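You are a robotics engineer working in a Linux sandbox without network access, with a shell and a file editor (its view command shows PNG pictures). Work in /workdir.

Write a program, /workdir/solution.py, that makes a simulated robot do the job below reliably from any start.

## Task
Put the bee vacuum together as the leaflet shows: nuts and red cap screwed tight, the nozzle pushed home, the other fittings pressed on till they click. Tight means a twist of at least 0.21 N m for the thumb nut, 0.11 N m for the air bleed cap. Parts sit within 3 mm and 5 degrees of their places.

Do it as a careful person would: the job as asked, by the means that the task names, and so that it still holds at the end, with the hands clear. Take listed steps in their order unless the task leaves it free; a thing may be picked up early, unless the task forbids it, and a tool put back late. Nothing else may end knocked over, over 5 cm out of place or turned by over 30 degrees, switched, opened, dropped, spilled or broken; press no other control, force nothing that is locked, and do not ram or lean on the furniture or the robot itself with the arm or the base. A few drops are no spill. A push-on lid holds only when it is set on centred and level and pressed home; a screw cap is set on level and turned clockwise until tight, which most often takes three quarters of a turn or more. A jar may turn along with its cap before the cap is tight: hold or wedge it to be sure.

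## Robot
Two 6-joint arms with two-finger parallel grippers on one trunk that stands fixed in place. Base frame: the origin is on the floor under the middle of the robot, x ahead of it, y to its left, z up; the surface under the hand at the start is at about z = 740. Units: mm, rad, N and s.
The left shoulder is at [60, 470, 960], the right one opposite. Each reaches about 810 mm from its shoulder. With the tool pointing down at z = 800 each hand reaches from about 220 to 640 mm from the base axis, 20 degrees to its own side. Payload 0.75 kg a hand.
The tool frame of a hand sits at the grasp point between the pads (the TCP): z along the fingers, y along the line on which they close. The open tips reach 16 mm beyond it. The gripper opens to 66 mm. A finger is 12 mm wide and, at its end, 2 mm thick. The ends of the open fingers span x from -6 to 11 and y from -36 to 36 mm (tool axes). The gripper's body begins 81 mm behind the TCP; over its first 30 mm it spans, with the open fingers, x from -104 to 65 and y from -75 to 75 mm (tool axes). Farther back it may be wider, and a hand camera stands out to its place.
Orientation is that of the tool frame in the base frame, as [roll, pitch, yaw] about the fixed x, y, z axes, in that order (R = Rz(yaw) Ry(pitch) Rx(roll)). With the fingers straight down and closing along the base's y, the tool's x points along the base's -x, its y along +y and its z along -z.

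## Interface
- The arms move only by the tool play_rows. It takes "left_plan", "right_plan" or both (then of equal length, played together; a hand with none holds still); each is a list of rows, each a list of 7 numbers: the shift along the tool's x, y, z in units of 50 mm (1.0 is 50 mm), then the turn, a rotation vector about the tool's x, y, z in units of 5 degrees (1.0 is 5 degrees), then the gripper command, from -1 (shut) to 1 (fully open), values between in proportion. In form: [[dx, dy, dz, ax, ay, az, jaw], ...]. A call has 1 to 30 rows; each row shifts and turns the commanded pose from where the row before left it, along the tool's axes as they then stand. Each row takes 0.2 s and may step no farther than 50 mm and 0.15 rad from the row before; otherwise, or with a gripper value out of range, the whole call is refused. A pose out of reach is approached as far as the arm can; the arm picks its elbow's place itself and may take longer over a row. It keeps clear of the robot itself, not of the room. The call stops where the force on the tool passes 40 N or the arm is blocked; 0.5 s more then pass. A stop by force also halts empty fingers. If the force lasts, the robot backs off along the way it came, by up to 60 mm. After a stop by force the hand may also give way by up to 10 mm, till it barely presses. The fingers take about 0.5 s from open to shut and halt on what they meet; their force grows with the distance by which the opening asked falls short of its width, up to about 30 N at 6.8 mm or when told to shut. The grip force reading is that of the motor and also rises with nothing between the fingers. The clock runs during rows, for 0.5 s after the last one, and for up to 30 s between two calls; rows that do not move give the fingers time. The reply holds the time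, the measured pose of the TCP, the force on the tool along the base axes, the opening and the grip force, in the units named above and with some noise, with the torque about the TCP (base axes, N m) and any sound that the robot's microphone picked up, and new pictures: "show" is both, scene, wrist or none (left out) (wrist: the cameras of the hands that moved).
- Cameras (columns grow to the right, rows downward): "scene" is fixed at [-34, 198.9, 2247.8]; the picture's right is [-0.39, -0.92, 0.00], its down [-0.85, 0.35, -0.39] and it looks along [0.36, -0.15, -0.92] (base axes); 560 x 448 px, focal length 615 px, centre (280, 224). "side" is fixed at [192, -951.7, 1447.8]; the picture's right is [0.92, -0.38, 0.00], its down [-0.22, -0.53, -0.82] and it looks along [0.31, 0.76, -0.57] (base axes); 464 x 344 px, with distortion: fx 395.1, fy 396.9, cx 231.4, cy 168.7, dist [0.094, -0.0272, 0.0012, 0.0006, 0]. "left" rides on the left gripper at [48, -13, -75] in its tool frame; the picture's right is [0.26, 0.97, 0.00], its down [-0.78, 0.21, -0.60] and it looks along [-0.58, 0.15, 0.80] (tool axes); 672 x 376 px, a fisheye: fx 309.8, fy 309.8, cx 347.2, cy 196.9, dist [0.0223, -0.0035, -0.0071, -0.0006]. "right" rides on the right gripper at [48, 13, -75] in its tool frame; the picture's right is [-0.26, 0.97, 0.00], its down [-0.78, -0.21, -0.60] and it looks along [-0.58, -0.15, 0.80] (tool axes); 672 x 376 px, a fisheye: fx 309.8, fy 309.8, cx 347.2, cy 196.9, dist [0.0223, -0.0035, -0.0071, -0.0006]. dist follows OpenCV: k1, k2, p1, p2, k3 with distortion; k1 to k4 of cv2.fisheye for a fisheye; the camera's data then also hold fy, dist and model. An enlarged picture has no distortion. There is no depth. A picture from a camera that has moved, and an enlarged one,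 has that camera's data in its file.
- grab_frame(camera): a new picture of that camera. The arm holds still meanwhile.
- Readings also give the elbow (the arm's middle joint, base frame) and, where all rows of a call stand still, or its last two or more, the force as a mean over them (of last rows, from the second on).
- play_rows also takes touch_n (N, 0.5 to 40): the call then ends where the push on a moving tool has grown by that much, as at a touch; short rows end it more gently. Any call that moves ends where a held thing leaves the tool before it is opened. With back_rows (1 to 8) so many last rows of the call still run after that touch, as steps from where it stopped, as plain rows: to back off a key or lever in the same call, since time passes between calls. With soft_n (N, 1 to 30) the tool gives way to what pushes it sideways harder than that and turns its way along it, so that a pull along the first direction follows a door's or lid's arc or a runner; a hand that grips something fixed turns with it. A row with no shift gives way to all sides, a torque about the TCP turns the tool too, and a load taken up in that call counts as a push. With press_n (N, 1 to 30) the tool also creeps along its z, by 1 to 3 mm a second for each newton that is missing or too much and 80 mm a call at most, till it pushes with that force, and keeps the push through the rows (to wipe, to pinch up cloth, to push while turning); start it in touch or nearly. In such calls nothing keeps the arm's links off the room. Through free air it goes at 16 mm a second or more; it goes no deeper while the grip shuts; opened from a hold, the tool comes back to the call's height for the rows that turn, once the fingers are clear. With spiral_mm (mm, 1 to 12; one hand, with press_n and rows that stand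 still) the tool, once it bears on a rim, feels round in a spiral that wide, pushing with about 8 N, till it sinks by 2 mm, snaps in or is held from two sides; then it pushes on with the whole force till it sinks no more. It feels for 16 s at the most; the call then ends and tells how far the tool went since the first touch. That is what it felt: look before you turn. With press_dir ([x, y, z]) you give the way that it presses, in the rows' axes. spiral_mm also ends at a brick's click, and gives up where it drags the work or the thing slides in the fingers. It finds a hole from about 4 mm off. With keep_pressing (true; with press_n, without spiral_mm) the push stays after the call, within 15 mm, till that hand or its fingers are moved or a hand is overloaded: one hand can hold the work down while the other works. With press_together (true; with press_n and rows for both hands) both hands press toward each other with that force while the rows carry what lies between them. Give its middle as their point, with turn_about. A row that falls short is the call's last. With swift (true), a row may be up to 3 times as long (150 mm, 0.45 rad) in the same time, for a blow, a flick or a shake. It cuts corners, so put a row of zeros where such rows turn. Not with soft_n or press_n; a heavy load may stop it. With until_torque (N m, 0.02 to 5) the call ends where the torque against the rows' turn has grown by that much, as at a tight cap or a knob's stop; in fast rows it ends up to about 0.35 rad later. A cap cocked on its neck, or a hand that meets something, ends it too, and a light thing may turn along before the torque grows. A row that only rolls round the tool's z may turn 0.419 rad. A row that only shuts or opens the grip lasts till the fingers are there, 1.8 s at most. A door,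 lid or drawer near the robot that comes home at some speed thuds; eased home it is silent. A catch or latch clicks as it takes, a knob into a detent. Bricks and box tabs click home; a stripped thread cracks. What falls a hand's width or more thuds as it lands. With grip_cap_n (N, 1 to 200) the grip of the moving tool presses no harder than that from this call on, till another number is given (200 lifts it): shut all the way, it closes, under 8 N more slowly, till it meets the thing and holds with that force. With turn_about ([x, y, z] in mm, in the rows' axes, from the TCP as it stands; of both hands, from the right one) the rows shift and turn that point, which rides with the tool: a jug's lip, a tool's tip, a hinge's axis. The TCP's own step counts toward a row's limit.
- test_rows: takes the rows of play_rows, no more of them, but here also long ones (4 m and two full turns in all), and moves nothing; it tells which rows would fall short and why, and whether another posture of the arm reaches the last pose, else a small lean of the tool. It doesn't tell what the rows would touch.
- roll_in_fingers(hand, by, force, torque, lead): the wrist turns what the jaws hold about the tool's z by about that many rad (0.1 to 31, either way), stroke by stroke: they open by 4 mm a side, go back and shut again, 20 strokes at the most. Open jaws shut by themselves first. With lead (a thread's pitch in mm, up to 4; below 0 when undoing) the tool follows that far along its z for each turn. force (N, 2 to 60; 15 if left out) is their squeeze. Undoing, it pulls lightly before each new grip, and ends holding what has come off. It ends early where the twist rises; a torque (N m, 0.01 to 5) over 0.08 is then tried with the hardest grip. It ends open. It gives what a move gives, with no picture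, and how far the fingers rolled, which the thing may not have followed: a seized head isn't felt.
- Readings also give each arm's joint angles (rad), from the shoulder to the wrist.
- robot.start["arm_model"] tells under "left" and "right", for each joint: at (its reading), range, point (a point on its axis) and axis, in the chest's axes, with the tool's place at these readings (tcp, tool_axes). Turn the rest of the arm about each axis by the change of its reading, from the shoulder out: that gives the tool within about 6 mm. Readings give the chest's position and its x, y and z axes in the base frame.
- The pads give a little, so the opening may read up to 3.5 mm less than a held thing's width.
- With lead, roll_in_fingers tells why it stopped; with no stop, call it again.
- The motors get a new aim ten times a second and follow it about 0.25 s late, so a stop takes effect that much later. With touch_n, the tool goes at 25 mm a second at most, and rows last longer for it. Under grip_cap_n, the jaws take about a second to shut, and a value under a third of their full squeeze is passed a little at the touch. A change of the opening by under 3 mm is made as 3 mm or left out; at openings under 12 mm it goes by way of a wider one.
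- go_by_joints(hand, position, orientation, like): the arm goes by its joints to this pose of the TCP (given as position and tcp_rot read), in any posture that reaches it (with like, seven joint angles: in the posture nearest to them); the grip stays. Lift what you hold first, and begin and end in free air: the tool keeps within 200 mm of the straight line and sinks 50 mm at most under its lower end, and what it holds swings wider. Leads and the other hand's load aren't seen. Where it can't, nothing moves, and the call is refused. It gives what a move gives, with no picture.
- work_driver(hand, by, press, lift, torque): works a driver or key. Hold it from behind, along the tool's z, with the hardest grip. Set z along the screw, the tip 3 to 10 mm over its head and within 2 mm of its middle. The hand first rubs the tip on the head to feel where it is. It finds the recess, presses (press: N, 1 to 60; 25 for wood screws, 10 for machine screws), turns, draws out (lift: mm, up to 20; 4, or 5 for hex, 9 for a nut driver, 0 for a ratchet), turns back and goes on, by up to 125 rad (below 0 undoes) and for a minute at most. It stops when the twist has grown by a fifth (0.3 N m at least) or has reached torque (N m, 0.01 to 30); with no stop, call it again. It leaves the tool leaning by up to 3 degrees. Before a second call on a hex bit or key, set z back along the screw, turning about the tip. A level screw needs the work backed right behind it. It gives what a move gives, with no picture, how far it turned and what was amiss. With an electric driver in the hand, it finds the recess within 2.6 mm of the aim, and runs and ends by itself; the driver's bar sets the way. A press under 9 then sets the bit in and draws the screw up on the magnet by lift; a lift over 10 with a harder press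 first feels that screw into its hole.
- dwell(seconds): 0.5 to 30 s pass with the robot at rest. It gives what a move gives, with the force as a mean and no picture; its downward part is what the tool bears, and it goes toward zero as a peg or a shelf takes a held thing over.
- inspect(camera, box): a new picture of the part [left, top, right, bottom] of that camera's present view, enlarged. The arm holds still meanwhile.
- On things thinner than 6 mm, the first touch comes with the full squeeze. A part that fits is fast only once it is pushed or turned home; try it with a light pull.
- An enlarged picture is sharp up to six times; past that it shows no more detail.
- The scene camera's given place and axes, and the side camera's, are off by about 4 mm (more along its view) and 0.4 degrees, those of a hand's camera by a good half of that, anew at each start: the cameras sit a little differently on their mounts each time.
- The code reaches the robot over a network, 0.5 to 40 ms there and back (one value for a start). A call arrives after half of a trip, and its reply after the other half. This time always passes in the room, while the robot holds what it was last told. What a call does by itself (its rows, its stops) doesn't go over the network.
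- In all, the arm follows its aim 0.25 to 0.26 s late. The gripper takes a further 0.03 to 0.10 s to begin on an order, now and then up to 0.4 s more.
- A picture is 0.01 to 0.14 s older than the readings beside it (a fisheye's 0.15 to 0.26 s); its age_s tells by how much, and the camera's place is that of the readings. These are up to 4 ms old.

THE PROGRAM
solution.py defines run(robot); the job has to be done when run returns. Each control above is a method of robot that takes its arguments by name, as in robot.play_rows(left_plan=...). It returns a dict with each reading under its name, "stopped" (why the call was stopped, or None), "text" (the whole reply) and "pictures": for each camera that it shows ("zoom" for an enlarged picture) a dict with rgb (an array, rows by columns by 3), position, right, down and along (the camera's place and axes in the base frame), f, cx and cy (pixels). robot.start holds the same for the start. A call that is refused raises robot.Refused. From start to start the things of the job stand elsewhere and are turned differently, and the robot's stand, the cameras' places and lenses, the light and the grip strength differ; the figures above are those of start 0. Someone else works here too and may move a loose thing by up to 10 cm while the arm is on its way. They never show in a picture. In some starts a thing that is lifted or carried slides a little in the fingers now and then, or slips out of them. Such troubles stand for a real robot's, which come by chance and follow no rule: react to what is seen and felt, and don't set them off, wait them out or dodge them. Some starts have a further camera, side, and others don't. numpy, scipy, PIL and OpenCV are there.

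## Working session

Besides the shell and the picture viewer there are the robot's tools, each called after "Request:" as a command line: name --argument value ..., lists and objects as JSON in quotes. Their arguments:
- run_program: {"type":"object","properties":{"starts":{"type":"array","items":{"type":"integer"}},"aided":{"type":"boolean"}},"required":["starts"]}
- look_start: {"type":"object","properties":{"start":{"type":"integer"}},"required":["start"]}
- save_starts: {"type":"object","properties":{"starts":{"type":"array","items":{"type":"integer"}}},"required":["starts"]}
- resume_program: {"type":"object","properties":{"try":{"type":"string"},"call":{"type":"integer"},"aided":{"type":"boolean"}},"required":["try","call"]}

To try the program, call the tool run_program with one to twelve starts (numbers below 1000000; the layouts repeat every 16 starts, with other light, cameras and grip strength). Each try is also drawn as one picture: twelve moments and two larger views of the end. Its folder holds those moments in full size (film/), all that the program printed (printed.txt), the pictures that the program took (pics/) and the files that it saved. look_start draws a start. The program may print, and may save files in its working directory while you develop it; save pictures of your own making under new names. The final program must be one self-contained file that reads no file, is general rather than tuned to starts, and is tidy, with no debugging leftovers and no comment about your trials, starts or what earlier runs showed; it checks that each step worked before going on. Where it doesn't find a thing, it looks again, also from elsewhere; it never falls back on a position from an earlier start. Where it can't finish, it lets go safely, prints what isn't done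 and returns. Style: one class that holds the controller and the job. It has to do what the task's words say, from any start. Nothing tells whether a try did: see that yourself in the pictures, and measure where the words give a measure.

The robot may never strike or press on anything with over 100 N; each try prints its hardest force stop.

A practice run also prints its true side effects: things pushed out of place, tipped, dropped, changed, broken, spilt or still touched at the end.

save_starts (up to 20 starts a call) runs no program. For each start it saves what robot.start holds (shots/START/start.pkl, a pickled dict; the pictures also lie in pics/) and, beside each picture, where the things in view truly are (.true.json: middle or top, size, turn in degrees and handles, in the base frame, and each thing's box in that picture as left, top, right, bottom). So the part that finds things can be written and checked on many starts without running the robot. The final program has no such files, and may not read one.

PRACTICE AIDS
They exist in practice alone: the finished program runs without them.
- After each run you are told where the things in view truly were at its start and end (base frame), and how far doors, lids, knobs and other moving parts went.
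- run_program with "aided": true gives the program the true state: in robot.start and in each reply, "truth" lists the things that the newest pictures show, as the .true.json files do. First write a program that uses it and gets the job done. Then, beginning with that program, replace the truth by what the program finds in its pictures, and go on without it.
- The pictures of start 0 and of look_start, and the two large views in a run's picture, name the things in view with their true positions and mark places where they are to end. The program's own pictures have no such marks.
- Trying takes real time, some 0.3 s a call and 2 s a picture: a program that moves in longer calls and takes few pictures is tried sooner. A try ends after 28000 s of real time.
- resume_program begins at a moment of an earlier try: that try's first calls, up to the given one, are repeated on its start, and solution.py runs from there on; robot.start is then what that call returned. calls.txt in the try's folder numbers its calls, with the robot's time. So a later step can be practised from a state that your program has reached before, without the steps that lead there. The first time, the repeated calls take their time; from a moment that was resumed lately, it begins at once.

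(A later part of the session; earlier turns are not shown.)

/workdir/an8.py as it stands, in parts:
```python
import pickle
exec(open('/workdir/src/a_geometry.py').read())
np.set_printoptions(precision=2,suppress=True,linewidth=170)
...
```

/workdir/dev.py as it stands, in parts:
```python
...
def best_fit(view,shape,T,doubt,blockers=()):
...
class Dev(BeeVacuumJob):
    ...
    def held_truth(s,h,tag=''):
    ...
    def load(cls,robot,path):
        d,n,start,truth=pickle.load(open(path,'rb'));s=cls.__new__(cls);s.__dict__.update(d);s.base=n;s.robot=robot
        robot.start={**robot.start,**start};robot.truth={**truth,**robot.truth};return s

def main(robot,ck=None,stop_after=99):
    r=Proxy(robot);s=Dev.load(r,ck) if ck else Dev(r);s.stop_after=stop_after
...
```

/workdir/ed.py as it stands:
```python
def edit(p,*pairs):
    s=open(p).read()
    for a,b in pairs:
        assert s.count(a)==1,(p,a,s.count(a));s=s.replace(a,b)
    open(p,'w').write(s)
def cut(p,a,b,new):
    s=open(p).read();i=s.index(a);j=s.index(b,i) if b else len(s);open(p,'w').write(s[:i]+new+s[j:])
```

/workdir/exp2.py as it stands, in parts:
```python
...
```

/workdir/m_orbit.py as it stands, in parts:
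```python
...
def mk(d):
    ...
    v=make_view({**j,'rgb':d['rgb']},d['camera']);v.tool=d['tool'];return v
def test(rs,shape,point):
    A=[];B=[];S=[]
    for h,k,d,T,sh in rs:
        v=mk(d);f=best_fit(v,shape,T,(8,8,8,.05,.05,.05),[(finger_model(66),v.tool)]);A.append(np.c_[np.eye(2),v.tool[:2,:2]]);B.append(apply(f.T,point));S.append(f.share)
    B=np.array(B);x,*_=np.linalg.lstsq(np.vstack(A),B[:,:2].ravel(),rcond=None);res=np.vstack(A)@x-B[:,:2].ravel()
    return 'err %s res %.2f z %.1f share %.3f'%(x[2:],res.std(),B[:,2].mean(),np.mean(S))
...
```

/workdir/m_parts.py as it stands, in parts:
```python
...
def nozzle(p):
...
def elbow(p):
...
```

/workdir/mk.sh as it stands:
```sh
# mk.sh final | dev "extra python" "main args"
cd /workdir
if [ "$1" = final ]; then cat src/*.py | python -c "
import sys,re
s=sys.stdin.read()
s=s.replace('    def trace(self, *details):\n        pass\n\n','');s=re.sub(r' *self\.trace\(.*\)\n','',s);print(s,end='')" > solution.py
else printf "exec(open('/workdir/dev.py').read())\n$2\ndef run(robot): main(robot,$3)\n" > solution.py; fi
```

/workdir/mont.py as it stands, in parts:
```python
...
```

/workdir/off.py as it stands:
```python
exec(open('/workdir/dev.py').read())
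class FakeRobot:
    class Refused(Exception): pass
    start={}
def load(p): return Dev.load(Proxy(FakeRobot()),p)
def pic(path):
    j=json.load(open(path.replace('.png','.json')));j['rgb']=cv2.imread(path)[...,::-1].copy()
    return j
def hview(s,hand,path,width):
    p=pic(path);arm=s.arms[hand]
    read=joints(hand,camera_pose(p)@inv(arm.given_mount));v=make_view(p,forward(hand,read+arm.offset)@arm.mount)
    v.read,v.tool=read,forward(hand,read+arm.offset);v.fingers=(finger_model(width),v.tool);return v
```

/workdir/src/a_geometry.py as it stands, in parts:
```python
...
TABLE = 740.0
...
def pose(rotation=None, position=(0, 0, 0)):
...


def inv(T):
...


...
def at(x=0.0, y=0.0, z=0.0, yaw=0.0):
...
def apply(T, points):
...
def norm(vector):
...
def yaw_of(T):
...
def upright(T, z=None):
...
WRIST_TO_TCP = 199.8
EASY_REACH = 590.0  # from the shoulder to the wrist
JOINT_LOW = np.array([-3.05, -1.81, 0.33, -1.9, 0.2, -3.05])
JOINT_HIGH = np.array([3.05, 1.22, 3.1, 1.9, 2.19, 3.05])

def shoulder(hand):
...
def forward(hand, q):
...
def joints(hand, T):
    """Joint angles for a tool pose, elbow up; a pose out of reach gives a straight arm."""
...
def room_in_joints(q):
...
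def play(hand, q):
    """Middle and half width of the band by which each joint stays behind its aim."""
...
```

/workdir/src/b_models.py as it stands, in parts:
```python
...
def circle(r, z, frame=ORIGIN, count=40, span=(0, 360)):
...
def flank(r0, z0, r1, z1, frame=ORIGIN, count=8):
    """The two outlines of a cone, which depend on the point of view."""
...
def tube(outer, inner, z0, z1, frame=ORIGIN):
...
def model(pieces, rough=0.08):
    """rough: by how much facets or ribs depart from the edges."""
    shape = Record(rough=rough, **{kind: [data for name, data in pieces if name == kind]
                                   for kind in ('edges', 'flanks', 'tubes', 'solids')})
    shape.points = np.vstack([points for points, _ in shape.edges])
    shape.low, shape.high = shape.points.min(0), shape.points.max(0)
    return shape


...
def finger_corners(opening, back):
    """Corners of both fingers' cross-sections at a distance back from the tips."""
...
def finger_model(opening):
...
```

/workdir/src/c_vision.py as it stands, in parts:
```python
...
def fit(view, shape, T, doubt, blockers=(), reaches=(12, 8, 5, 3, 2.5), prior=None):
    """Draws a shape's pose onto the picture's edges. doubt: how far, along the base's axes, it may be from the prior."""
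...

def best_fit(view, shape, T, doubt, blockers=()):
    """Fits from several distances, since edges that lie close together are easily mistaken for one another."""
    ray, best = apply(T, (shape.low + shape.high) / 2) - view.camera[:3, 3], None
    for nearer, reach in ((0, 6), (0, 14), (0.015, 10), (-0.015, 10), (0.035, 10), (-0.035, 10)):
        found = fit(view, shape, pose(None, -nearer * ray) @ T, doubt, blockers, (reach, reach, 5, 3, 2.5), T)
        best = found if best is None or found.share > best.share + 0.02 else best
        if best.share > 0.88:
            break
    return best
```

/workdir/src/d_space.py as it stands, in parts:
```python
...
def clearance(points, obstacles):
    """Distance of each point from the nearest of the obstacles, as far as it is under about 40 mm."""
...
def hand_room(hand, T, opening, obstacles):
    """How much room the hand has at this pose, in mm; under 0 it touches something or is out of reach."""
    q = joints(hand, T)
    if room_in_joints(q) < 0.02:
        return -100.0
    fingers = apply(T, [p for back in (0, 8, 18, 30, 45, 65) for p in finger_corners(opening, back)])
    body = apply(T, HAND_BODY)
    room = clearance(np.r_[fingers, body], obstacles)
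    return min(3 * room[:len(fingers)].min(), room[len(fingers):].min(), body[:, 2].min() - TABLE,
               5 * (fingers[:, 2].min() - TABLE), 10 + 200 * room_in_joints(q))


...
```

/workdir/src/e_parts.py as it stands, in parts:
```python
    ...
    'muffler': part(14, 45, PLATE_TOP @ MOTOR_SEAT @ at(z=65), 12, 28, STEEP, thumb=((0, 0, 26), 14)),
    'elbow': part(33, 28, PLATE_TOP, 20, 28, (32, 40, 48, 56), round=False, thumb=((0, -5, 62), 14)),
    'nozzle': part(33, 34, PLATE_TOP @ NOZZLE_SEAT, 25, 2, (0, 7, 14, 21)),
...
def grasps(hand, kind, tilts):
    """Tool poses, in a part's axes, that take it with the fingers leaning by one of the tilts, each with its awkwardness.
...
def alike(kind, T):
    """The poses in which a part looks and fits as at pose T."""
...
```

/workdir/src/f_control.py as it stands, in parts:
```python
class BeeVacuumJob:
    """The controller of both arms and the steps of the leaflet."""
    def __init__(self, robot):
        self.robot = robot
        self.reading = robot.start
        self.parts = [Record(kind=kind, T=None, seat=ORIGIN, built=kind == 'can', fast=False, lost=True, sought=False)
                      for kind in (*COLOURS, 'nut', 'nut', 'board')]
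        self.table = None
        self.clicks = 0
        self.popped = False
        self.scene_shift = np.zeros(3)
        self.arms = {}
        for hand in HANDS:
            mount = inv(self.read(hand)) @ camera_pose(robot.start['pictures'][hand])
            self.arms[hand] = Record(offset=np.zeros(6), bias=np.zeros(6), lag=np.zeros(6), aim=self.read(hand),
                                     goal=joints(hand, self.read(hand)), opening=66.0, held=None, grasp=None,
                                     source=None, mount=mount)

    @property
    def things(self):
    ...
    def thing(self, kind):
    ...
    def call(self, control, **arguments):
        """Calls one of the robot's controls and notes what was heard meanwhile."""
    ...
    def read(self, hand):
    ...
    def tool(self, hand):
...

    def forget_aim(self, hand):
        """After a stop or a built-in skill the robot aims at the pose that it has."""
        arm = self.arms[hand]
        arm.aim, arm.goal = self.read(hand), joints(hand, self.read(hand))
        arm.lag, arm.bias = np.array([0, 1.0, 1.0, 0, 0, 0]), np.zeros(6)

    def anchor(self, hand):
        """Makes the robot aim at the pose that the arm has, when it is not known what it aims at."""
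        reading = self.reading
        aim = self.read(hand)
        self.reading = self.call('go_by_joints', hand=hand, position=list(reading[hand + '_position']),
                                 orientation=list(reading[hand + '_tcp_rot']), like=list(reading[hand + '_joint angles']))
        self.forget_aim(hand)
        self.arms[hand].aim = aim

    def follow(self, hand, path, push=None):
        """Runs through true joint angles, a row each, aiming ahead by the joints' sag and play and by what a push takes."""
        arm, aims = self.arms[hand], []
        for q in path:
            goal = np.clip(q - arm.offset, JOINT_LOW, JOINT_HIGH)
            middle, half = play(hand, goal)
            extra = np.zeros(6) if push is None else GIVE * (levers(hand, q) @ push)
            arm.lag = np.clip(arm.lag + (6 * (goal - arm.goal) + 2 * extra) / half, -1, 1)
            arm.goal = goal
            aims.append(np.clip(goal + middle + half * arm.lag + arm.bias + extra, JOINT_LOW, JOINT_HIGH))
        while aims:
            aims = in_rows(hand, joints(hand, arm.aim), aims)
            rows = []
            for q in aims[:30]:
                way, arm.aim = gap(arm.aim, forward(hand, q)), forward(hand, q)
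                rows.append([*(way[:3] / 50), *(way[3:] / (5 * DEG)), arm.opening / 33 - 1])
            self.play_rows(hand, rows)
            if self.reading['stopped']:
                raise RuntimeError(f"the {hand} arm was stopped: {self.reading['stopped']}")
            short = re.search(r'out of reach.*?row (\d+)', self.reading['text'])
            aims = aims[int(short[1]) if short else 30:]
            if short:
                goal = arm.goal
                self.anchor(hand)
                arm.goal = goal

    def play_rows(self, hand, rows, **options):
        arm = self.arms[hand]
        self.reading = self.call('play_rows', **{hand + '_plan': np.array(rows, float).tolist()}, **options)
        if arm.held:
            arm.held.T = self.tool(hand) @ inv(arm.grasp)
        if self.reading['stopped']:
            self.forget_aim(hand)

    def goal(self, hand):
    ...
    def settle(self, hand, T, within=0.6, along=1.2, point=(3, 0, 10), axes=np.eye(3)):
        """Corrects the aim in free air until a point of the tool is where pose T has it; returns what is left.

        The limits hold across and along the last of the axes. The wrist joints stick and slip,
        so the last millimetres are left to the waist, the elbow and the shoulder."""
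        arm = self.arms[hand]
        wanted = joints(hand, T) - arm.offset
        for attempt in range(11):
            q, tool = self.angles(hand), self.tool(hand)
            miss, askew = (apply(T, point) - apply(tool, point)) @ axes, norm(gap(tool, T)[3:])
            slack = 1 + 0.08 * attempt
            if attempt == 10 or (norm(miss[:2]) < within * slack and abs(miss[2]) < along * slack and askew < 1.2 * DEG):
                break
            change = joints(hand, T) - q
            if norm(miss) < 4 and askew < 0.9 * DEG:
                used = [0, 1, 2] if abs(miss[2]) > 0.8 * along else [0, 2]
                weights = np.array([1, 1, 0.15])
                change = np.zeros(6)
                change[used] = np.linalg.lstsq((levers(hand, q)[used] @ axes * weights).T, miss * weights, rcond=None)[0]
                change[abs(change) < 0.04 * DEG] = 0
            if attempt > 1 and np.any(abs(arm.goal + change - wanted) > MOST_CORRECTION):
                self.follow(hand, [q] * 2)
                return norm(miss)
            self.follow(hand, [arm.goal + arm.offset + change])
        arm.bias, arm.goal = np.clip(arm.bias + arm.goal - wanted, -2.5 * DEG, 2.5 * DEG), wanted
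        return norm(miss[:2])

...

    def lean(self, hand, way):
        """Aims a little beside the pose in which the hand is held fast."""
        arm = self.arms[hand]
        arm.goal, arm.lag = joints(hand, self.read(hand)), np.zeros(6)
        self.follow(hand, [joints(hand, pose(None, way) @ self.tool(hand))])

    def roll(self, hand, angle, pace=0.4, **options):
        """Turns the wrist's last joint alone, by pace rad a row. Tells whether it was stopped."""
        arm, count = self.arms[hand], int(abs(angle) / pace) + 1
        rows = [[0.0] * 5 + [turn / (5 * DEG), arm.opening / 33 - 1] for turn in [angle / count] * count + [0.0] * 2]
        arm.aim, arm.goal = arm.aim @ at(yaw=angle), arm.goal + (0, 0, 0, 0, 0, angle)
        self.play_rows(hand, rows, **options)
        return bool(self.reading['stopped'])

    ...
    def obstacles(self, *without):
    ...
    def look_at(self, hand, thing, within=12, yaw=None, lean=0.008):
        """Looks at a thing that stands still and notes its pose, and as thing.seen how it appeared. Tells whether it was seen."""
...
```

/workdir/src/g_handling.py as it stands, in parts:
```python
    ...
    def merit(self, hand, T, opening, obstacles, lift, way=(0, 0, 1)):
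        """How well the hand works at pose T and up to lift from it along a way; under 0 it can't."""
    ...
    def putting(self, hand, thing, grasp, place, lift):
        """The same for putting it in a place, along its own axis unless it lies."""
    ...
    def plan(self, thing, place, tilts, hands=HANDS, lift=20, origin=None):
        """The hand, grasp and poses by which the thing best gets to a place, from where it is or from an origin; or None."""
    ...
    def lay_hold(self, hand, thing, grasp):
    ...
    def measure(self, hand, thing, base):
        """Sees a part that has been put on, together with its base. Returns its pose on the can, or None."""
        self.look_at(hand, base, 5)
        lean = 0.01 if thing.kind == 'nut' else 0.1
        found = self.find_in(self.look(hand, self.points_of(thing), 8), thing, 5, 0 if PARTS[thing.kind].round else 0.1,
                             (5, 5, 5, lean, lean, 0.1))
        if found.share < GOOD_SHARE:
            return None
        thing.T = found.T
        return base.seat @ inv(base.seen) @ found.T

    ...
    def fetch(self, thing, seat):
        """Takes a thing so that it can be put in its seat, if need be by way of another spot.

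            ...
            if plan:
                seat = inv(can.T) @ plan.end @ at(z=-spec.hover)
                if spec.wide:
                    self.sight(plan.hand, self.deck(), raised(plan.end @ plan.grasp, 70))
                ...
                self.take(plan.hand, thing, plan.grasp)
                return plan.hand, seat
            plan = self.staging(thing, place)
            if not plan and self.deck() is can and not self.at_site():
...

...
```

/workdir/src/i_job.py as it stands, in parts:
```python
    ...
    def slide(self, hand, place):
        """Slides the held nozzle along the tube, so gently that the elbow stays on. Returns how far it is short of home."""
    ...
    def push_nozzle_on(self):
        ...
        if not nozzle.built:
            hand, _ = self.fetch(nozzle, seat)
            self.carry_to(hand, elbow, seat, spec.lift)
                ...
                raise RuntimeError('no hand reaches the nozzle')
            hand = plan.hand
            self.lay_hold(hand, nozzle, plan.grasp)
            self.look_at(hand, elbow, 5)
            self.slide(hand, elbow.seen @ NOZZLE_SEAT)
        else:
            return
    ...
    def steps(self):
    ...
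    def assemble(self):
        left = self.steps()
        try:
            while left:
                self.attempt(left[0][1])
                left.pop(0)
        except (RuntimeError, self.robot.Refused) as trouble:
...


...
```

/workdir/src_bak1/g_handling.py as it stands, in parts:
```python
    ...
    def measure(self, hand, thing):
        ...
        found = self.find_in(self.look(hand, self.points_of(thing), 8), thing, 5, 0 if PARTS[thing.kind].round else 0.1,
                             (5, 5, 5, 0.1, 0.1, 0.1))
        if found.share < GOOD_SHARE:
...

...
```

```bash
cd /workdir && grep -n "forget_aim\|anchor" src/*.py dev.py && python - <<'EOF'
from ed import *
cut('src/f_control.py',"    def forget_aim(self","    def follow(self",'''    def anchor(self, hand):
        """Makes the robot aim so that the arm stays as it is. Rows go on from that aim, so it has to be known exactly."""
        arm, before = self.arms[hand], self.reading
        arm.goal, arm.lag = joints(hand, self.read(hand)), np.zeros(6)
        arm.aim = forward(hand, np.clip(arm.goal + play(hand, arm.goal)[0] + arm.bias, JOINT_LOW, JOINT_HIGH))
        try:
            reply = self.call('go_by_joints', hand=hand, position=arm.aim[:3, 3].tolist(), like=list(before[hand + '_joint angles']),
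                              orientation=Rotation.from_matrix(arm.aim[:3, :3]).as_euler('xyz').tolist())
            self.reading = {**reply, 'stopped': before.get('stopped'), 'text': before.get('text', '')}
        except self.robot.Refused:
            arm.aim = self.read(hand)

''')
edit('src/f_control.py',("""        if arm.held:
            arm.held.T = self.tool(hand) @ inv(arm.grasp)
        if self.reading['stopped']:
            self.forget_aim(hand)
""","""        if self.reading['stopped']:
            self.anchor(hand)
        if arm.held:
            arm.held.T = self.tool(hand) @ inv(arm.grasp)
"""),
("""            if attempt > 1 and np.any(abs(arm.goal + change - wanted) > MOST_CORRECTION):
                self.follow(hand, [q] * 2)
                return norm(miss)
""","""            if attempt > 1 and np.any(abs(arm.goal + change - wanted) > MOST_CORRECTION):
                arm.bias = np.zeros(6)
                self.anchor(hand)
                raise RuntimeError(f'the {hand} hand is held up by something')
"""),
("""source=None, mount=mount)
""","""source=None, mount=mount)
            self.anchor(hand)
"""))
cut('src/f_control.py',"    def lean(self","    def roll(self","")
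EOF
sed -n 14,22p src/f_control.py
```

```text
src/f_control.py:55:    def forget_aim(self, hand):
src/f_control.py:61:    def anchor(self, hand):
src/f_control.py:67:        self.forget_aim(hand)
src/f_control.py:93:                self.anchor(hand)
src/f_control.py:102:            self.forget_aim(hand)
        self.scene_shift = np.zeros(3)
        self.arms = {}
        for hand in HANDS:
            mount = inv(self.read(hand)) @ camera_pose(robot.start['pictures'][hand])
            self.arms[hand] = Record(offset=np.zeros(6), bias=np.zeros(6), lag=np.zeros(6), aim=self.read(hand),
                                     goal=joints(hand, self.read(hand)), opening=66.0, held=None, grasp=None,
                                     source=None, mount=mount)
            self.anchor(hand)
```

```bash
cd /workdir && python - <<'EOF'
from ed import *
edit('src/f_control.py',("""source=None, mount=mount)
            self.anchor(hand)
""","""source=None, mount=mount)
"""))
edit('src/i_job.py',("""        left = self.steps()
        try:
""","""        left = self.steps()
        for hand in HANDS:
            self.anchor(hand)
        try:
"""))
edit('dev.py',("robot.truth={**truth,**robot.truth};return s","robot.truth={**truth,**robot.truth}\n        for a in s.arms.values(): a.bias=np.zeros(6)\n        return s"))
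EOF
bash mk.sh dev "STRICT=1;exec(open('/workdir/exp2.py').read())" "'/workdir/runs/066_start5/ck_16.pkl'"
```

```text
(no output)
```

Request:
resume_program --try "066_start5" --call 768 --aided true

```text
start 5: the program ran to its end; ended at 1299 s after 111 calls; force stops 0; side effects: none; picture: runs/068_start5/film.png
truly, at the start (base frame, mm): vacuum can middle [441.0, 139.0, 808.0], turned -89.0 degrees; mesh catch cage middle [489.0, 317.0, 790.0], turned -89.0 degrees; seal ring middle [326.0, 364.0, 744.0], turned -3.0 degrees; vacuum top plate middle [404.0, -108.0, 753.0], turned 6.0 degrees; fan filter middle [395.0, 588.0, 749.0], turned -158.0 degrees; suction nozzle middle [400.0, -284.0, 765.0], turned -90.0 degrees; catch cage top middle [638.0, 438.0, 751.0], turned -59.0 degrees; thumb nut middle [440.0, 513.0, 748.0], turned 3.0 degrees; thumb nut middle [615.0, 224.0, 748.0], turned 99.0 degrees; thumb nut middle [242.0, 170.0, 748.0], turned -84.0 degrees; air bleed cap middle [531.0, 672.0, 748.0], turned -39.0 degrees; fan motor middle [638.0, 118.0, 777.0], turned 76.0 degrees; exhaust muffler middle [427.0, -416.0, 753.0], turned 130.0 degrees; battery pack middle [573.0, -90.0, 765.0], turned 178.0 degrees; inlet elbow middle [557.0, -377.0, 761.0], turned 55.0 degrees
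truly, at the end (base frame, mm): vacuum can middle [371.0, 149.0, 808.0], turned -65.0 degrees; mesh catch cage middle [359.0, 145.0, 796.0], turned -73.0 degrees; seal ring middle [360.0, 145.0, 859.0], turned 9.0 degrees; vacuum top plate middle [371.0, 149.0, 876.0], turned -65.0 degrees; fan filter middle [362.0, 195.0, 878.0], turned 153.0 degrees; suction nozzle middle [400.0, -284.0, 765.0], turned -90.0 degrees; catch cage top middle [359.0, 145.0, 851.0], turned -83.0 degrees; thumb nut middle [291.0, 214.0, 877.0], turned 106.0 degrees; thumb nut middle [367.0, 46.0, 877.0], turned -144.0 degrees; thumb nut middle [449.0, 185.0, 877.0], turned 13.0 degrees; air bleed cap middle [307.0, 120.0, 877.0], turned 53.0 degrees; fan motor middle [638.0, 118.0, 777.0], turned 76.0 degrees; exhaust muffler middle [427.0, -416.0, 753.0], turned 130.0 degrees; battery pack middle [573.0, -90.0, 765.0], turned 178.0 degrees; inlet elbow middle [557.0, -377.0, 761.0], turned 55.0 degrees; honeycomb pack middle [350.0, -810.0, 753.0], turned -86.0 degrees
# 16 cap: call 770 clock 1148 cpu 1 ov0
 take cap left at [537.44 668.53] tilt 0 clock 1147.5
   width 28.1 grasp off [-0.72  0.48  1.2   2.34  5.8  -0.03]
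   TRUE on can cap [  0.2 -56.7 131. ] tilt 0 yaw 160
# 17 tightening the cap: call 810 clock 1206 cpu 2 ov11
   open can [359. 143.] -65.0 0 z 878.0 yaw 141.0 q5 2.7 clk 1236.1
  [62 play_rows] stopped in row 8 (left hand): the torque grew by the amount asked; the commanded pose is now the measured one
   open can [359. 143.] -65.0 0 z 877.0 yaw 54.0 q5 -1.3 clk 1246.5
-1.84:0.30    open can [359. 143.] -65.0 0 z 877.0 yaw 53.0 q5 -2.0 clk 1255.5
   measured cap (array([ -0.44, -56.79, 127.87]), 'lean 1.4')
   TRUE on can cap [ -0.8 -56.8 129. ] tilt 0 yaw 118
# 18 filter: call 847 clock 1258 cpu 4 ov19
 take filter left at [401.81 586.41] tilt 0 clock 1257.7
   width 37.0 grasp off [ 0.37 -0.12  0.73 -0.23 -0.16  0.24]
   inserted, short -0.2 clicks 1
   measured filter (array([-44.15,  25.04, 129.62]), 'lean 9.6')
!! call 877 ov29 put_on the filter does not sit in its seat
end: call 879 clock 1298.4 cpu 5
```

```bash
cd /workdir && python mont.py /tmp/m.png 3 0.6 runs/068_start5/ov/00[23].jpg runs/068_start5/ov/028.jpg
```

```text
(no output)
```

View /tmp/m.png

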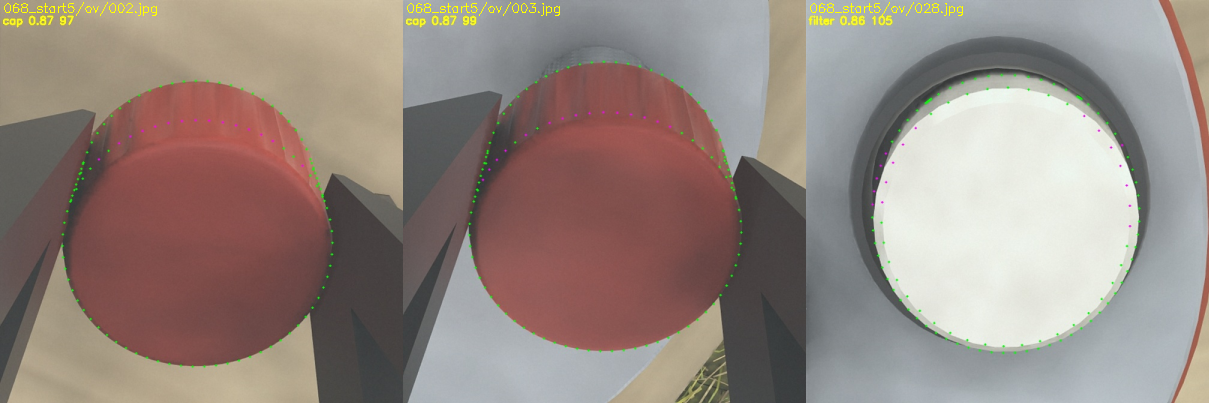

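```bash
cd /workdir && cat > t1.py <<'EOF'
src=open('m_orbit.py').read();exec(src[:src.index('def test')])
def test(rs,shape,point,lean):
    A=[];B=[];S=[];L=[]
    for h,k,d,T,sh in rs:
        v=mk(d);f=best_fit(v,shape,upright(T),(8,8,8,lean,lean,.05),[(finger_model(66),v.tool)]);A.append(np.c_[np.eye(2),v.tool[:2,:2]]);B.append(apply(f.T,point));S.append(f.share);L.append(v.tool[:3,:2].T@f.T[:3,2]/DEG)
    B=np.array(B);x,*_=np.linalg.lstsq(np.vstack(A),B[:,:2].ravel(),rcond=None)
    return 'err %s z %.1f share %.3f lean %s sd %.1f'%(x[2:],B[:,2].mean(),np.mean(S),np.mean(L,0),np.std(L,0)[0])
C=[r for r in D if r[1]=='cap'];F=[r for r in D if r[1]=='filter'];M=[r for r in D if r[1]=='muffler']
for r0,r,z in((14.5,14.5,15.3),(14.5,14.5,14.5),(14.5,14.3,15.3),(14.5,14.3,14.8),(14.6,14.3,15),(14.6,14.1,15.5),(14.7,14.2,15)):
    sh=model([circle(r0,0,count=67),circle(r,z,count=67),flank(r0,0,r0,z-1),tube(r,0,0,z)],.25)
    print(r0,r,z,test(C,sh,(0,0,11),.002),'|',test(C,sh,(0,0,11),.1))
print('filter',test(F,SHAPES['filter'],(0,0,11),.002),'|',test(F,SHAPES['filter'],(0,0,11),.1))
print('muffler',test(M,SHAPES['muffler'],(0,0,11),.002),'|',test(M,SHAPES['muffler'],(0,0,11),.1))
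N=[r for r in D if r[1]=='nut'][:6];print('nut',test(N,SHAPES['nut'],(0,0,11),.002),'|',test(N,SHAPES['nut'],(0,0,11),.1))
EOF
python t1.py
```

```text
14.5 14.5 15.3 err [0.22 0.07] z 752.8 share 0.988 lean [-0.09  0.01] sd 0.9 | err [0.21 0.07] z 752.8 share 0.990 lean [-0.48  0.42] sd 0.9
14.5 14.5 14.5 err [ 0.78 -0.08] z 754.4 share 0.965 lean [-0.14  0.  ] sd 0.9 | err [ 0.59 -0.02] z 754.2 share 0.988 lean [-1.05  0.52] sd 0.8
14.5 14.3 15.3 err [ 0.64 -0.04] z 753.7 share 0.988 lean [ 0.03 -0.06] sd 0.9 | err [ 0.62 -0.04] z 753.7 share 0.990 lean [0.38 0.04] sd 0.8
14.5 14.3 14.8 err [ 0.76 -0.07] z 754.4 share 0.984 lean [-0.03 -0.06] sd 0.9 | err [ 0.73 -0.07] z 754.3 share 0.987 lean [0.03 0.14] sd 0.8
14.6 14.3 15 err [ 0.59 -0.03] z 753.9 share 0.989 lean [ 0.05 -0.07] sd 0.9 | err [ 0.57 -0.02] z 753.9 share 0.986 lean [ 0.57 -0.07] sd 0.8
14.6 14.1 15.5 err [ 0.76 -0.09] z 754.1 share 0.989 lean [ 0.19 -0.1 ] sd 0.9 | err [ 0.83 -0.1 ] z 754.1 share 0.983 lean [ 1.87 -0.51] sd 0.9
14.7 14.2 15 err [ 0.58 -0.04] z 754.1 share 0.987 lean [ 0.13 -0.08] sd 0.9 | err [ 0.66 -0.05] z 754.1 share 0.977 lean [ 1.47 -0.45] sd 0.8
filter err [ 0.17 -0.04] z 752.4 share 0.933 lean [-0.09  0.1 ] sd 0.8 | err [ 0.19 -0.05] z 752.4 share 0.931 lean [-0.17  0.33] sd 0.7
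muffler err [ 0.06 -0.04] z 749.8 share 0.901 lean [ 0.05 -0.08] sd 0.8 | err [ 0.06 -0.04] z 749.8 share 0.907 lean [ 0.11 -0.05] sd 0.8
nut err [0.3  0.01] z 881.8 share 0.963 lean [-0.08 -0.  ] sd 0.3 | err [ 0.45 -0.04] z 882.1 share 0.968 lean [-1.    0.36] sd 0.9
```

```bash
cd /workdir && python - <<'EOF'
from ed import *
s=open('src/c_vision.py').read()
s=s[:s.index("def best_fit(")]+'''def best_fit(view, shape, T, doubt, blockers=()):
    """Fits from several distances, since edges that lie close together are easily mistaken for one another.

    A small part hardly shows how it leans, so it is turned only if that fits clearly better."""
    ray, best = apply(T, (shape.low + shape.high) / 2) - view.camera[:3, 3], None
    small = norm(shape.high - shape.low) < 70 and doubt[3] > 0.01
    starts = ((0, 6), (0, 14), (0.015, 10), (-0.015, 10), (0.035, 10), (-0.035, 10))
    for doubt, gain in [((*doubt[:3], 0.002, 0.002, doubt[5]), 0.02), (doubt, 0.06)] if small else [(doubt, 0.02)]:
        for nearer, reach in starts:
            found = fit(view, shape, pose(None, -nearer * ray) @ T, doubt, blockers, (reach, reach, 5, 3, 2.5), T)
            best = found if best is None or found.share > best.share + gain else best
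            if best.share > 0.88:
                return best
    return best
'''
open('src/c_vision.py','w').write(s)
edit('src/g_handling.py',("""        lean = 0.01 if thing.kind == 'nut' else 0.1
""",""),("(5, 5, 5, lean, lean, 0.1))","(5, 5, 5, 0.1, 0.1, 0.1))"))
EOF
bash mk.sh dev "STRICT=1" "'/workdir/runs/068_start5/ck_18.pkl'"
```

```text
(no output)
```

Request:
resume_program --try "068_start5" --call 847 --aided true

```text
start 5: the program ran to its end; ended at 1583 s after 226 calls; force stops 0; side effects: bv pipe is still touched; bv pipe does not stay where it was left; picture: runs/069_start5/film.png
truly, at the start (base frame, mm): vacuum can middle [441.0, 139.0, 808.0], turned -89.0 degrees; mesh catch cage middle [489.0, 317.0, 790.0], turned -89.0 degrees; seal ring middle [326.0, 364.0, 744.0], turned -3.0 degrees; vacuum top plate middle [404.0, -108.0, 753.0], turned 6.0 degrees; fan filter middle [395.0, 588.0, 749.0], turned -158.0 degrees; suction nozzle middle [400.0, -284.0, 765.0], turned -90.0 degrees; catch cage top middle [638.0, 438.0, 751.0], turned -59.0 degrees; thumb nut middle [440.0, 513.0, 748.0], turned 3.0 degrees; thumb nut middle [615.0, 224.0, 748.0], turned 99.0 degrees; thumb nut middle [242.0, 170.0, 748.0], turned -84.0 degrees; air bleed cap middle [531.0, 672.0, 748.0], turned -39.0 degrees; fan motor middle [638.0, 118.0, 777.0], turned 76.0 degrees; exhaust muffler middle [427.0, -416.0, 753.0], turned 130.0 degrees; battery pack middle [573.0, -90.0, 765.0], turned 178.0 degrees; inlet elbow middle [557.0, -377.0, 761.0], turned 55.0 degrees
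truly, at the end (base frame, mm): vacuum can middle [371.0, 149.0, 808.0], turned -65.0 degrees; seal ring middle [360.0, 145.0, 859.0], turned 9.0 degrees; vacuum top plate middle [371.0, 149.0, 876.0], turned -65.0 degrees; fan filter middle [363.0, 194.0, 878.0], turned 154.0 degrees; suction nozzle middle [400.0, -284.0, 765.0], turned -90.0 degrees; thumb nut middle [291.0, 214.0, 877.0], turned 106.0 degrees; thumb nut middle [367.0, 46.0, 877.0], turned -144.0 degrees; thumb nut middle [449.0, 185.0, 877.0], turned 13.0 degrees; air bleed cap middle [307.0, 120.0, 877.0], turned 53.0 degrees; fan motor middle [362.0, 194.0, 907.0], turned 69.0 degrees; exhaust muffler middle [362.0, 194.0, 947.0], turned -28.0 degrees; battery pack middle [397.0, 107.0, 894.0], turned 114.0 degrees; inlet elbow middle [330.0, 131.0, 946.0], turned -65.0 degrees
# 18 filter: call 849 clock 1260 cpu 0 ov0
 take filter left at [401.81 586.41] tilt 0 clock 1259.8
   width 37.0 grasp off [-0.8  -0.11 -1.23 -0.21 -0.42 -0.16]
   inserted, short -0.6 clicks 1
   measured filter (array([-43.81,  24.4 , 128.65]), 'lean 0.3')
   TRUE on can filter [-44.2  25.3 129. ] tilt 0 yaw -141
# 19 motor: call 887 clock 1306 cpu 2 ov10
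 take motor left at [641.35 116.89] tilt 34 clock 1306.2
   width 52.8 grasp off [ 0.27  0.02  0.4   0.25 -0.02  0.08]
  [67 play_rows] heard: snap
   inserted, short 0.2 clicks 2
   measured motor (array([-44.15,  23.91, 129.46]), 'lean 0.0')
   TRUE on can motor [-44.6  24.4 129.5] tilt 0 yaw 134
# 20 battery: call 920 clock 1347 cpu 4 ov20
 take battery right at [576.23 -90.15] tilt 34 clock 1347.0
   width 29.4 grasp off [ 0.88 -0.28  0.12  0.29 -0.46  0.5 ]
  [108 play_rows] heard: snap
   inserted, short 1.2 clicks 3
   measured battery (array([ 48.3 ,  20.63, 129.8 ]), 'lean 1.8')
   TRUE on can battery [ 49.1  19.3 129. ] tilt 0 yaw 179
# 21 muffler: call 961 clock 1401 cpu 6 ov30
 shift muffler right to [263.  -8.]
 take muffler right at [ 429.29 -413.71] tilt 0 clock 1401.4
   width 43.6 grasp off [-1.04  0.06  0.18 -0.08  0.09  0.41]
 take muffler left at [262.37  -8.44] tilt 0 clock 1446.1
   width 43.6 grasp off [-0.17 -0.04 -0.18  0.19 -0.25 -0.34]
  [166 play_rows] heard: snap
   inserted, short 0.1 clicks 4
   measured muffler (array([-43.86,  24.03, 193.84]), 'lean 0.1')
   TRUE on can muffler [-44.6  24.4 194. ] tilt 0 yaw 37
# 22 elbow: call 1019 clock 1497 cpu 11 ov44
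 shift elbow right to [ 513. -284.]
 take elbow right at [ 522.62 -350.11] tilt 8 clock 1508.5
   width 26.7 grasp off [ 0.19 -0.01  0.42  0.02 -0.09  0.08]
   inserted, short 0.3 clicks 4
 take elbow right at [ 515.13 -287.46] tilt 55 clock 1552.9
   width 26.7 grasp off [-2.56  0.43 -2.82  1.    5.82 -1.18]
!! call 1071 ov59 put_on>insert>insert>line_up the plate is not where it was seen
end: call 1073 clock 1582.2 cpu 15
```

```bash
cd /workdir; python mont.py /tmp/m.png 4 0.5 runs/069_start5/ov/05[1-8].jpg
```

```text
(no output)
```

View /tmp/m.png

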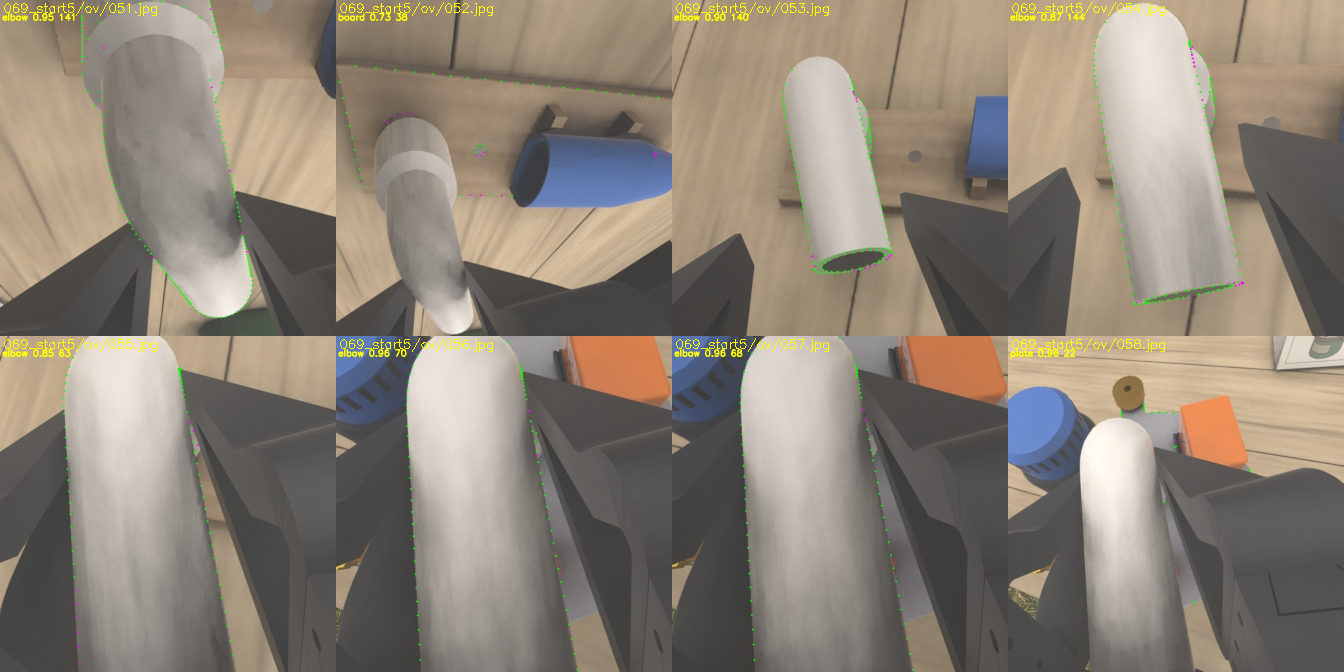

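```bash
cd /workdir && python - <<'EOF'
from ed import *
edit('src/b_models.py',("""    shape.points = np.vstack([points for points, _ in shape.edges])
""","""    girths = [circle(r, z, frame, 6)[1] for r, z, _, _, frame, _ in shape.flanks]
    shape.points = np.vstack([points for points, _ in shape.edges + girths])
"""))
edit('src/e_parts.py',("(32, 40, 48, 56), round=False, thumb","(32, 40, 48, 56), round=False, wide=True, thumb"))
EOF
cat > exp2.py <<'EOF'
_ch=BeeVacuumJob.check_hold
def check_hold(s,h,*a):
    _ch(s,h,*a);s.held_truth(h)
Dev.check_hold=check_hold
EOF
bash mk.sh dev "STRICT=1;exec(open('/workdir/exp2.py').read())" "'/workdir/runs/069_start5/ck_22.pkl'"
```

```text
(no output)
```

Request:
resume_program --try "069_start5" --call 1019 --aided true

```text
start 5: the program ran to its end; ended at 1645 s after 103 calls; force stops 0; side effects: bv nozzle is still touched; picture: runs/070_start5/film.png
truly, at the start (base frame, mm): vacuum can middle [441.0, 139.0, 808.0], turned -89.0 degrees; mesh catch cage middle [489.0, 317.0, 790.0], turned -89.0 degrees; seal ring middle [326.0, 364.0, 744.0], turned -3.0 degrees; vacuum top plate middle [404.0, -108.0, 753.0], turned 6.0 degrees; fan filter middle [395.0, 588.0, 749.0], turned -158.0 degrees; suction nozzle middle [400.0, -284.0, 765.0], turned -90.0 degrees; catch cage top middle [638.0, 438.0, 751.0], turned -59.0 degrees; thumb nut middle [440.0, 513.0, 748.0], turned 3.0 degrees; thumb nut middle [615.0, 224.0, 748.0], turned 99.0 degrees; thumb nut middle [242.0, 170.0, 748.0], turned -84.0 degrees; air bleed cap middle [531.0, 672.0, 748.0], turned -39.0 degrees; fan motor middle [638.0, 118.0, 777.0], turned 76.0 degrees; exhaust muffler middle [427.0, -416.0, 753.0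], turned 130.0 degrees; battery pack middle [573.0, -90.0, 765.0], turned 178.0 degrees; inlet elbow middle [557.0, -377.0, 761.0], turned 55.0 degrees
truly, at the end (base frame, mm): vacuum can middle [371.0, 149.0, 808.0], turned -65.0 degrees; seal ring middle [360.0, 145.0, 859.0], turned 9.0 degrees; vacuum top plate middle [371.0, 149.0, 876.0], turned -65.0 degrees; fan filter middle [363.0, 194.0, 878.0], turned 154.0 degrees; suction nozzle middle [228.0, 85.0, 922.0], turned -66.0 degrees; catch cage top middle [359.0, 145.0, 851.0], turned -83.0 degrees; thumb nut middle [291.0, 214.0, 877.0], turned 106.0 degrees; thumb nut middle [367.0, 46.0, 877.0], turned -144.0 degrees; thumb nut middle [449.0, 185.0, 877.0], turned 13.0 degrees; air bleed cap middle [307.0, 120.0, 877.0], turned 53.0 degrees; fan motor middle [362.0, 194.0, 907.0], turned 69.0 degrees; exhaust muffler middle [362.0, 194.0, 947.0], turned -28.0 degrees; battery pack middle [397.0, 107.0, 894.0], turned 114.0 degrees; inlet elbow middle [333.0, 132.0, 903.0], turned -66.0 degrees
# 22 elbow: call 1021 clock 1499 cpu 1 ov0
 shift elbow right to [ 513. -284.]
 take elbow right at [ 522.62 -350.11] tilt 8 clock 1510.1
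   held  true [557.0, -376.0, 785.0] 55.0 37 mine [ 560.7 -378.6  783.5] 55.2 37.5
   width 26.7 grasp off [-0.34 -0.02 -0.25  0.01 -0.01 -0.27]
   held  true [498.0, -258.0, 821.0] -160.0 0 mine [ 503.1 -259.6  819.4] -159.9 0.1
   held  true [498.0, -258.0, 821.0] -160.0 0 mine [ 503.1 -259.5  819.3] -159.8 0.1
   held  true [501.0, -259.0, 796.0] -160.0 1 mine [ 505.3 -260.8  794.9] -160.3 0.8
   inserted, short -0.3 clicks 4
 take elbow right at [ 514.52 -287.31] tilt 55 clock 1563.2
   held  true [500.0, -258.0, 807.0] -156.0 2 mine [ 503.5 -259.6  805.6] -155.8 3.2
   width 27.1 grasp off [-2.21 -1.15 -2.76 -1.8   7.    3.33]
   held  true [331.0, 132.0, 945.0] -65.0 1 mine [337.  130.3 944.9] -65.5 0.7
   held  true [331.0, 132.0, 945.0] -65.0 1 mine [337.  130.3 944.9] -65.5 0.8
   held  true [332.0, 132.0, 926.0] -66.0 1 mine [337.9 130.2 926.2] -65.7 0.7
  [79 play_rows] heard: snap
   inserted, short 0.5 clicks 5
   measured elbow (array([ -0.07,   0.08, 129.54]), 'lean 0.0')
   TRUE on can elbow [ -0.2   0.4 128.5] tilt 0 yaw -1
# 23 nozzle: call 1104 clock 1613 cpu 5 ov20
 take nozzle right at [ 447.82 -282.33] tilt 7 clock 1613.4
   held  true [400.0, -284.0, 789.0] -90.0 90 mine [ 405.  -285.4  788. ] 0.0 90.2
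   width 32.7 grasp off [-0.43  0.01  1.1  -0.17  0.16 -0.05]
   held  true [228.0, 85.0, 922.0] -66.0 90 mine [233.6  84.4 920.9] 24.1 90.3
!! call 1120 ov24 push_nozzle_on>carry_to the nozzle has slid too far in the fingers
end: call 1122 clock 1645.0 cpu 6
```

```bash
cd /workdir; cat > t1.py <<'EOF'
exec(open('/workdir/off.py').read())
s=load('runs/070_start5/ck_23.pkl')
noz,el,can=s.thing('nozzle'),s.thing('elbow'),s.thing('can')
place=can.T@el.seat@NOZZLE_SEAT;print(can.T[:3,3],yaw_of(can.T)/DEG)
ob=s.obstacles(noz)
for g,aw in grasps('right','nozzle',PARTS['nozzle'].tilts):
    print('tilt',aw,'take',['%.1f'%s.merit('right',T@g,46,ob,25) for T in alike('nozzle',noz.T)])
    for T in alike('nozzle',place):
        P=T@g;q=joints('right',P)
        fing=apply(P,[p for b in (0,8,18,30,45,65) for p in finger_corners(37,b)]);body=apply(P,HAND_BODY)
        worst=min(s.things,key=lambda t:clearance(body,[(SHAPES[t.kind],t.T)]).min())
        print('   ',q/DEG,'room %.1f'%hand_room('right',P,37,ob),'fing %.1f body %.1f'%(clearance(fing,ob).min(),clearance(body,ob).min()),worst.kind,'lift %.1f'%hand_room('right',pose(None,47*place[:3,2])@P,37,ob))
EOF
python t1.py
```

```text
[364.3  142.91 739.3 ] -65.5085092742567
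tilt 0 take ['16.7', '11.7', '14.7', '7.8', '7.9']
    [ 68.28  63.3   11.22  -0.   105.49  44.28] room -100.0 fing 5.4 body 40.0 leaflet lift -100.0
    [65.27 62.97 11.22  9.07 97.73 43.14] room -100.0 fing 5.4 body 40.0 leaflet lift 40.0
    [ 71.01  64.37  11.22  -8.86 113.    44.16] room -100.0 fing 5.4 body 40.0 leaflet lift -100.0
    [62.11 50.2  38.15 19.17 77.02 36.19] room 16.2 fing 5.4 body 40.0 leaflet lift 40.0
    [ 73.38  66.07  11.22 -17.83 120.14  42.75] room -100.0 fing 5.4 body 40.0 leaflet lift -100.0
tilt 7 take ['17.6', '10.0', '15.0', '6.0', '6.5']
    [ 69.97  62.96  11.22  -5.12 100.9   44.79] room -100.0 fing 5.5 body 40.0 leaflet lift 38.0
    [66.97 54.76 27.02  3.91 84.91 43.82] room 16.6 fing 5.5 body 40.0 leaflet lift 40.0
    [ 72.67  64.1   11.22 -13.9  108.55  43.94] room -100.0 fing 5.5 body 40.0 leaflet lift -100.0
    [63.8  43.52 50.83 14.82 65.18 37.48] room 16.6 fing 5.5 body 40.0 leaflet lift 40.0
    [ 75.01  65.85  11.22 -22.77 115.72  41.86] room -100.0 fing 5.5 body 40.0 leaflet lift -100.0
tilt 14 take ['12.0', '8.5', '13.4', '4.8', '5.4']
    [ 71.73  62.91  11.22 -10.38  96.25  45.73] room -100.0 fing 5.5 body 40.0 leaflet lift 40.0
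    [68.8  46.55 43.45 -1.65 71.71 46.55] room 16.6 fing 5.5 body 40.0 leaflet lift 40.0
    [ 74.37  64.08  11.22 -18.94 104.    44.16] room -100.0 fing 5.5 body 40.0 leaflet lift -100.0
    [65.69 38.84 60.07  9.41 54.9  41.06] room 16.6 fing 5.5 body 40.0 leaflet lift 40.0
    [ 76.64  65.86  11.22 -27.58 111.16  41.4 ] room -100.0 fing 5.5 body 40.0 leaflet lift -100.0
tilt 21 take ['8.1', '-100.0', '11.3', '4.2', '4.7']
    [ 73.55  52.5   32.76 -16.02  81.11  50.14] room 15.6 fing 5.2 body 40.0 leaflet lift 40.0
    [70.74 41.71 53.72 -8.35 61.85 51.44] room 15.6 fing 5.2 body 40.0 leaflet lift 40.0
    [ 76.06  64.33  11.22 -24.04  99.37  44.8 ] room -100.0 fing 5.2 body 40.0 leaflet lift 40.0
    [67.75 35.43 67.43  2.11 45.72 47.22] room 15.6 fing 5.2 body 40.0 leaflet lift 40.0
    [ 78.23  66.1   11.22 -32.32 106.47  41.38] room -100.0 fing 5.2 body 40.0 leaflet lift -100.0
```

```bash
cd /workdir && python - <<'EOF'
from ed import *
edit('src/i_job.py',("hand, _ = self.fetch(nozzle, seat)","hand, seat = self.fetch(nozzle, seat)"),
("""            hand = plan.hand
            self.lay_hold(hand, nozzle, plan.grasp)
            self.look_at(hand, elbow, 5)
            self.slide(hand, elbow.seen @ NOZZLE_SEAT)
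""","""            hand, nozzle.T = plan.hand, plan.start
            self.lay_hold(hand, nozzle, plan.grasp)
            self.look_at(hand, elbow, 5)
            place = elbow.seen @ NOZZLE_SEAT
            self.slide(hand, place @ at(yaw=yaw_of(inv(place) @ nozzle.T)))
"""))
edit('src/d_space.py',("""5 * (fingers[:, 2].min() - TABLE), 10 + 200 * room_in_joints(q))""","""5 * (fingers[:, 2].min() - TABLE), 10 + 200 * room_in_joints(q),
               2 * (FULL_REACH - norm(apply(T, (0, 0, -WRIST_TO_TCP)) - shoulder(hand))))"""))
edit('src/a_geometry.py',("EASY_REACH = 590.0  # from the shoulder to the wrist\n","EASY_REACH = 590.0  # from the shoulder to the wrist\nFULL_REACH = 604.5\n"))
edit('src/g_handling.py',("""                seat = inv(can.T) @ plan.end @ at(z=-spec.hover)
                if spec.wide:""","""                if spec.wide:"""),
("""                return plan.hand, seat
""","""                _, end = self.putting(plan.hand, thing, self.arms[plan.hand].grasp, can.T @ seat @ at(z=spec.hover), spec.lift)
                return plan.hand, inv(can.T) @ end @ at(z=-spec.hover)
"""))
EOF
bash mk.sh dev "STRICT=1;exec(open('/workdir/exp2.py').read())" "'/workdir/runs/070_start5/ck_23.pkl'"
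```

```text
(no output)
```

Request:
resume_program --try "070_start5" --call 1104 --aided true

```text
start 5: the program ran to its end; ended at 1690 s after 68 calls; force stops 0; side effects: none; picture: runs/071_start5/film.png
truly, at the start (base frame, mm): vacuum can middle [441.0, 139.0, 808.0], turned -89.0 degrees; mesh catch cage middle [489.0, 317.0, 790.0], turned -89.0 degrees; seal ring middle [326.0, 364.0, 744.0], turned -3.0 degrees; vacuum top plate middle [404.0, -108.0, 753.0], turned 6.0 degrees; fan filter middle [395.0, 588.0, 749.0], turned -158.0 degrees; suction nozzle middle [400.0, -284.0, 765.0], turned -90.0 degrees; catch cage top middle [638.0, 438.0, 751.0], turned -59.0 degrees; thumb nut middle [440.0, 513.0, 748.0], turned 3.0 degrees; thumb nut middle [615.0, 224.0, 748.0], turned 99.0 degrees; thumb nut middle [242.0, 170.0, 748.0], turned -84.0 degrees; air bleed cap middle [531.0, 672.0, 748.0], turned -39.0 degrees; fan motor middle [638.0, 118.0, 777.0], turned 76.0 degrees; exhaust muffler middle [427.0, -416.0, 753.0], turned 130.0 degrees; battery pack middle [573.0, -90.0, 765.0], turned 178.0 degrees; inlet elbow middle [557.0, -377.0, 761.0], turned 55.0 degrees
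truly, at the end (base frame, mm): vacuum can middle [371.0, 150.0, 808.0], turned -65.0 degrees; mesh catch cage middle [359.0, 145.0, 796.0], turned -74.0 degrees; seal ring middle [360.0, 145.0, 859.0], turned 9.0 degrees; vacuum top plate middle [371.0, 149.0, 876.0], turned -66.0 degrees; suction nozzle middle [268.0, 104.0, 917.0], turned -63.0 degrees; catch cage top middle [359.0, 145.0, 851.0], turned -83.0 degrees; thumb nut middle [291.0, 214.0, 877.0], turned 106.0 degrees; thumb nut middle [367.0, 46.0, 877.0], turned -144.0 degrees; thumb nut middle [449.0, 185.0, 877.0], turned 13.0 degrees; air bleed cap middle [307.0, 120.0, 877.0], turned 53.0 degrees; fan motor middle [363.0, 194.0, 907.0], turned 68.0 degrees; exhaust muffler middle [363.0, 194.0, 947.0], turned -28.0 degrees; battery pack middle [397.0, 107.0, 894.0], turned 114.0 degrees; inlet elbow middle [331.0, 132.0, 903.0], turned -67.0 degrees
# 23 nozzle: call 1106 clock 1615 cpu 0 ov0
 take nozzle right at [ 447.82 -282.33] tilt 7 clock 1615.4
   held  true [400.0, -284.0, 790.0] -90.0 90 mine [ 404.2 -285.6  788.4] -0.1 90.0
   width 33.0 grasp off [-0.9   0.03 -0.24 -0.03  0.01  0.01]
   held  true [230.0, 84.0, 924.0] -66.0 90 mine [235.1  83.8 923.5] 0.5 90.1
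   held  true [230.0, 84.0, 924.0] -66.0 90 mine [235.1  83.8 923.5] 0.6 90.1
   held  true [247.0, 92.0, 923.0] -66.0 90 mine [252.3  91.5 921.5] 0.3 90.7
  [61 play_rows] heard: pop
   measured nozzle (array([ -1.63, -53.23, 181.87]), 'lean 96.4')
!! call 1170 ov10 push_nozzle_on the elbow has come loose
end: call 1172 clock 1689.6 cpu 2
```

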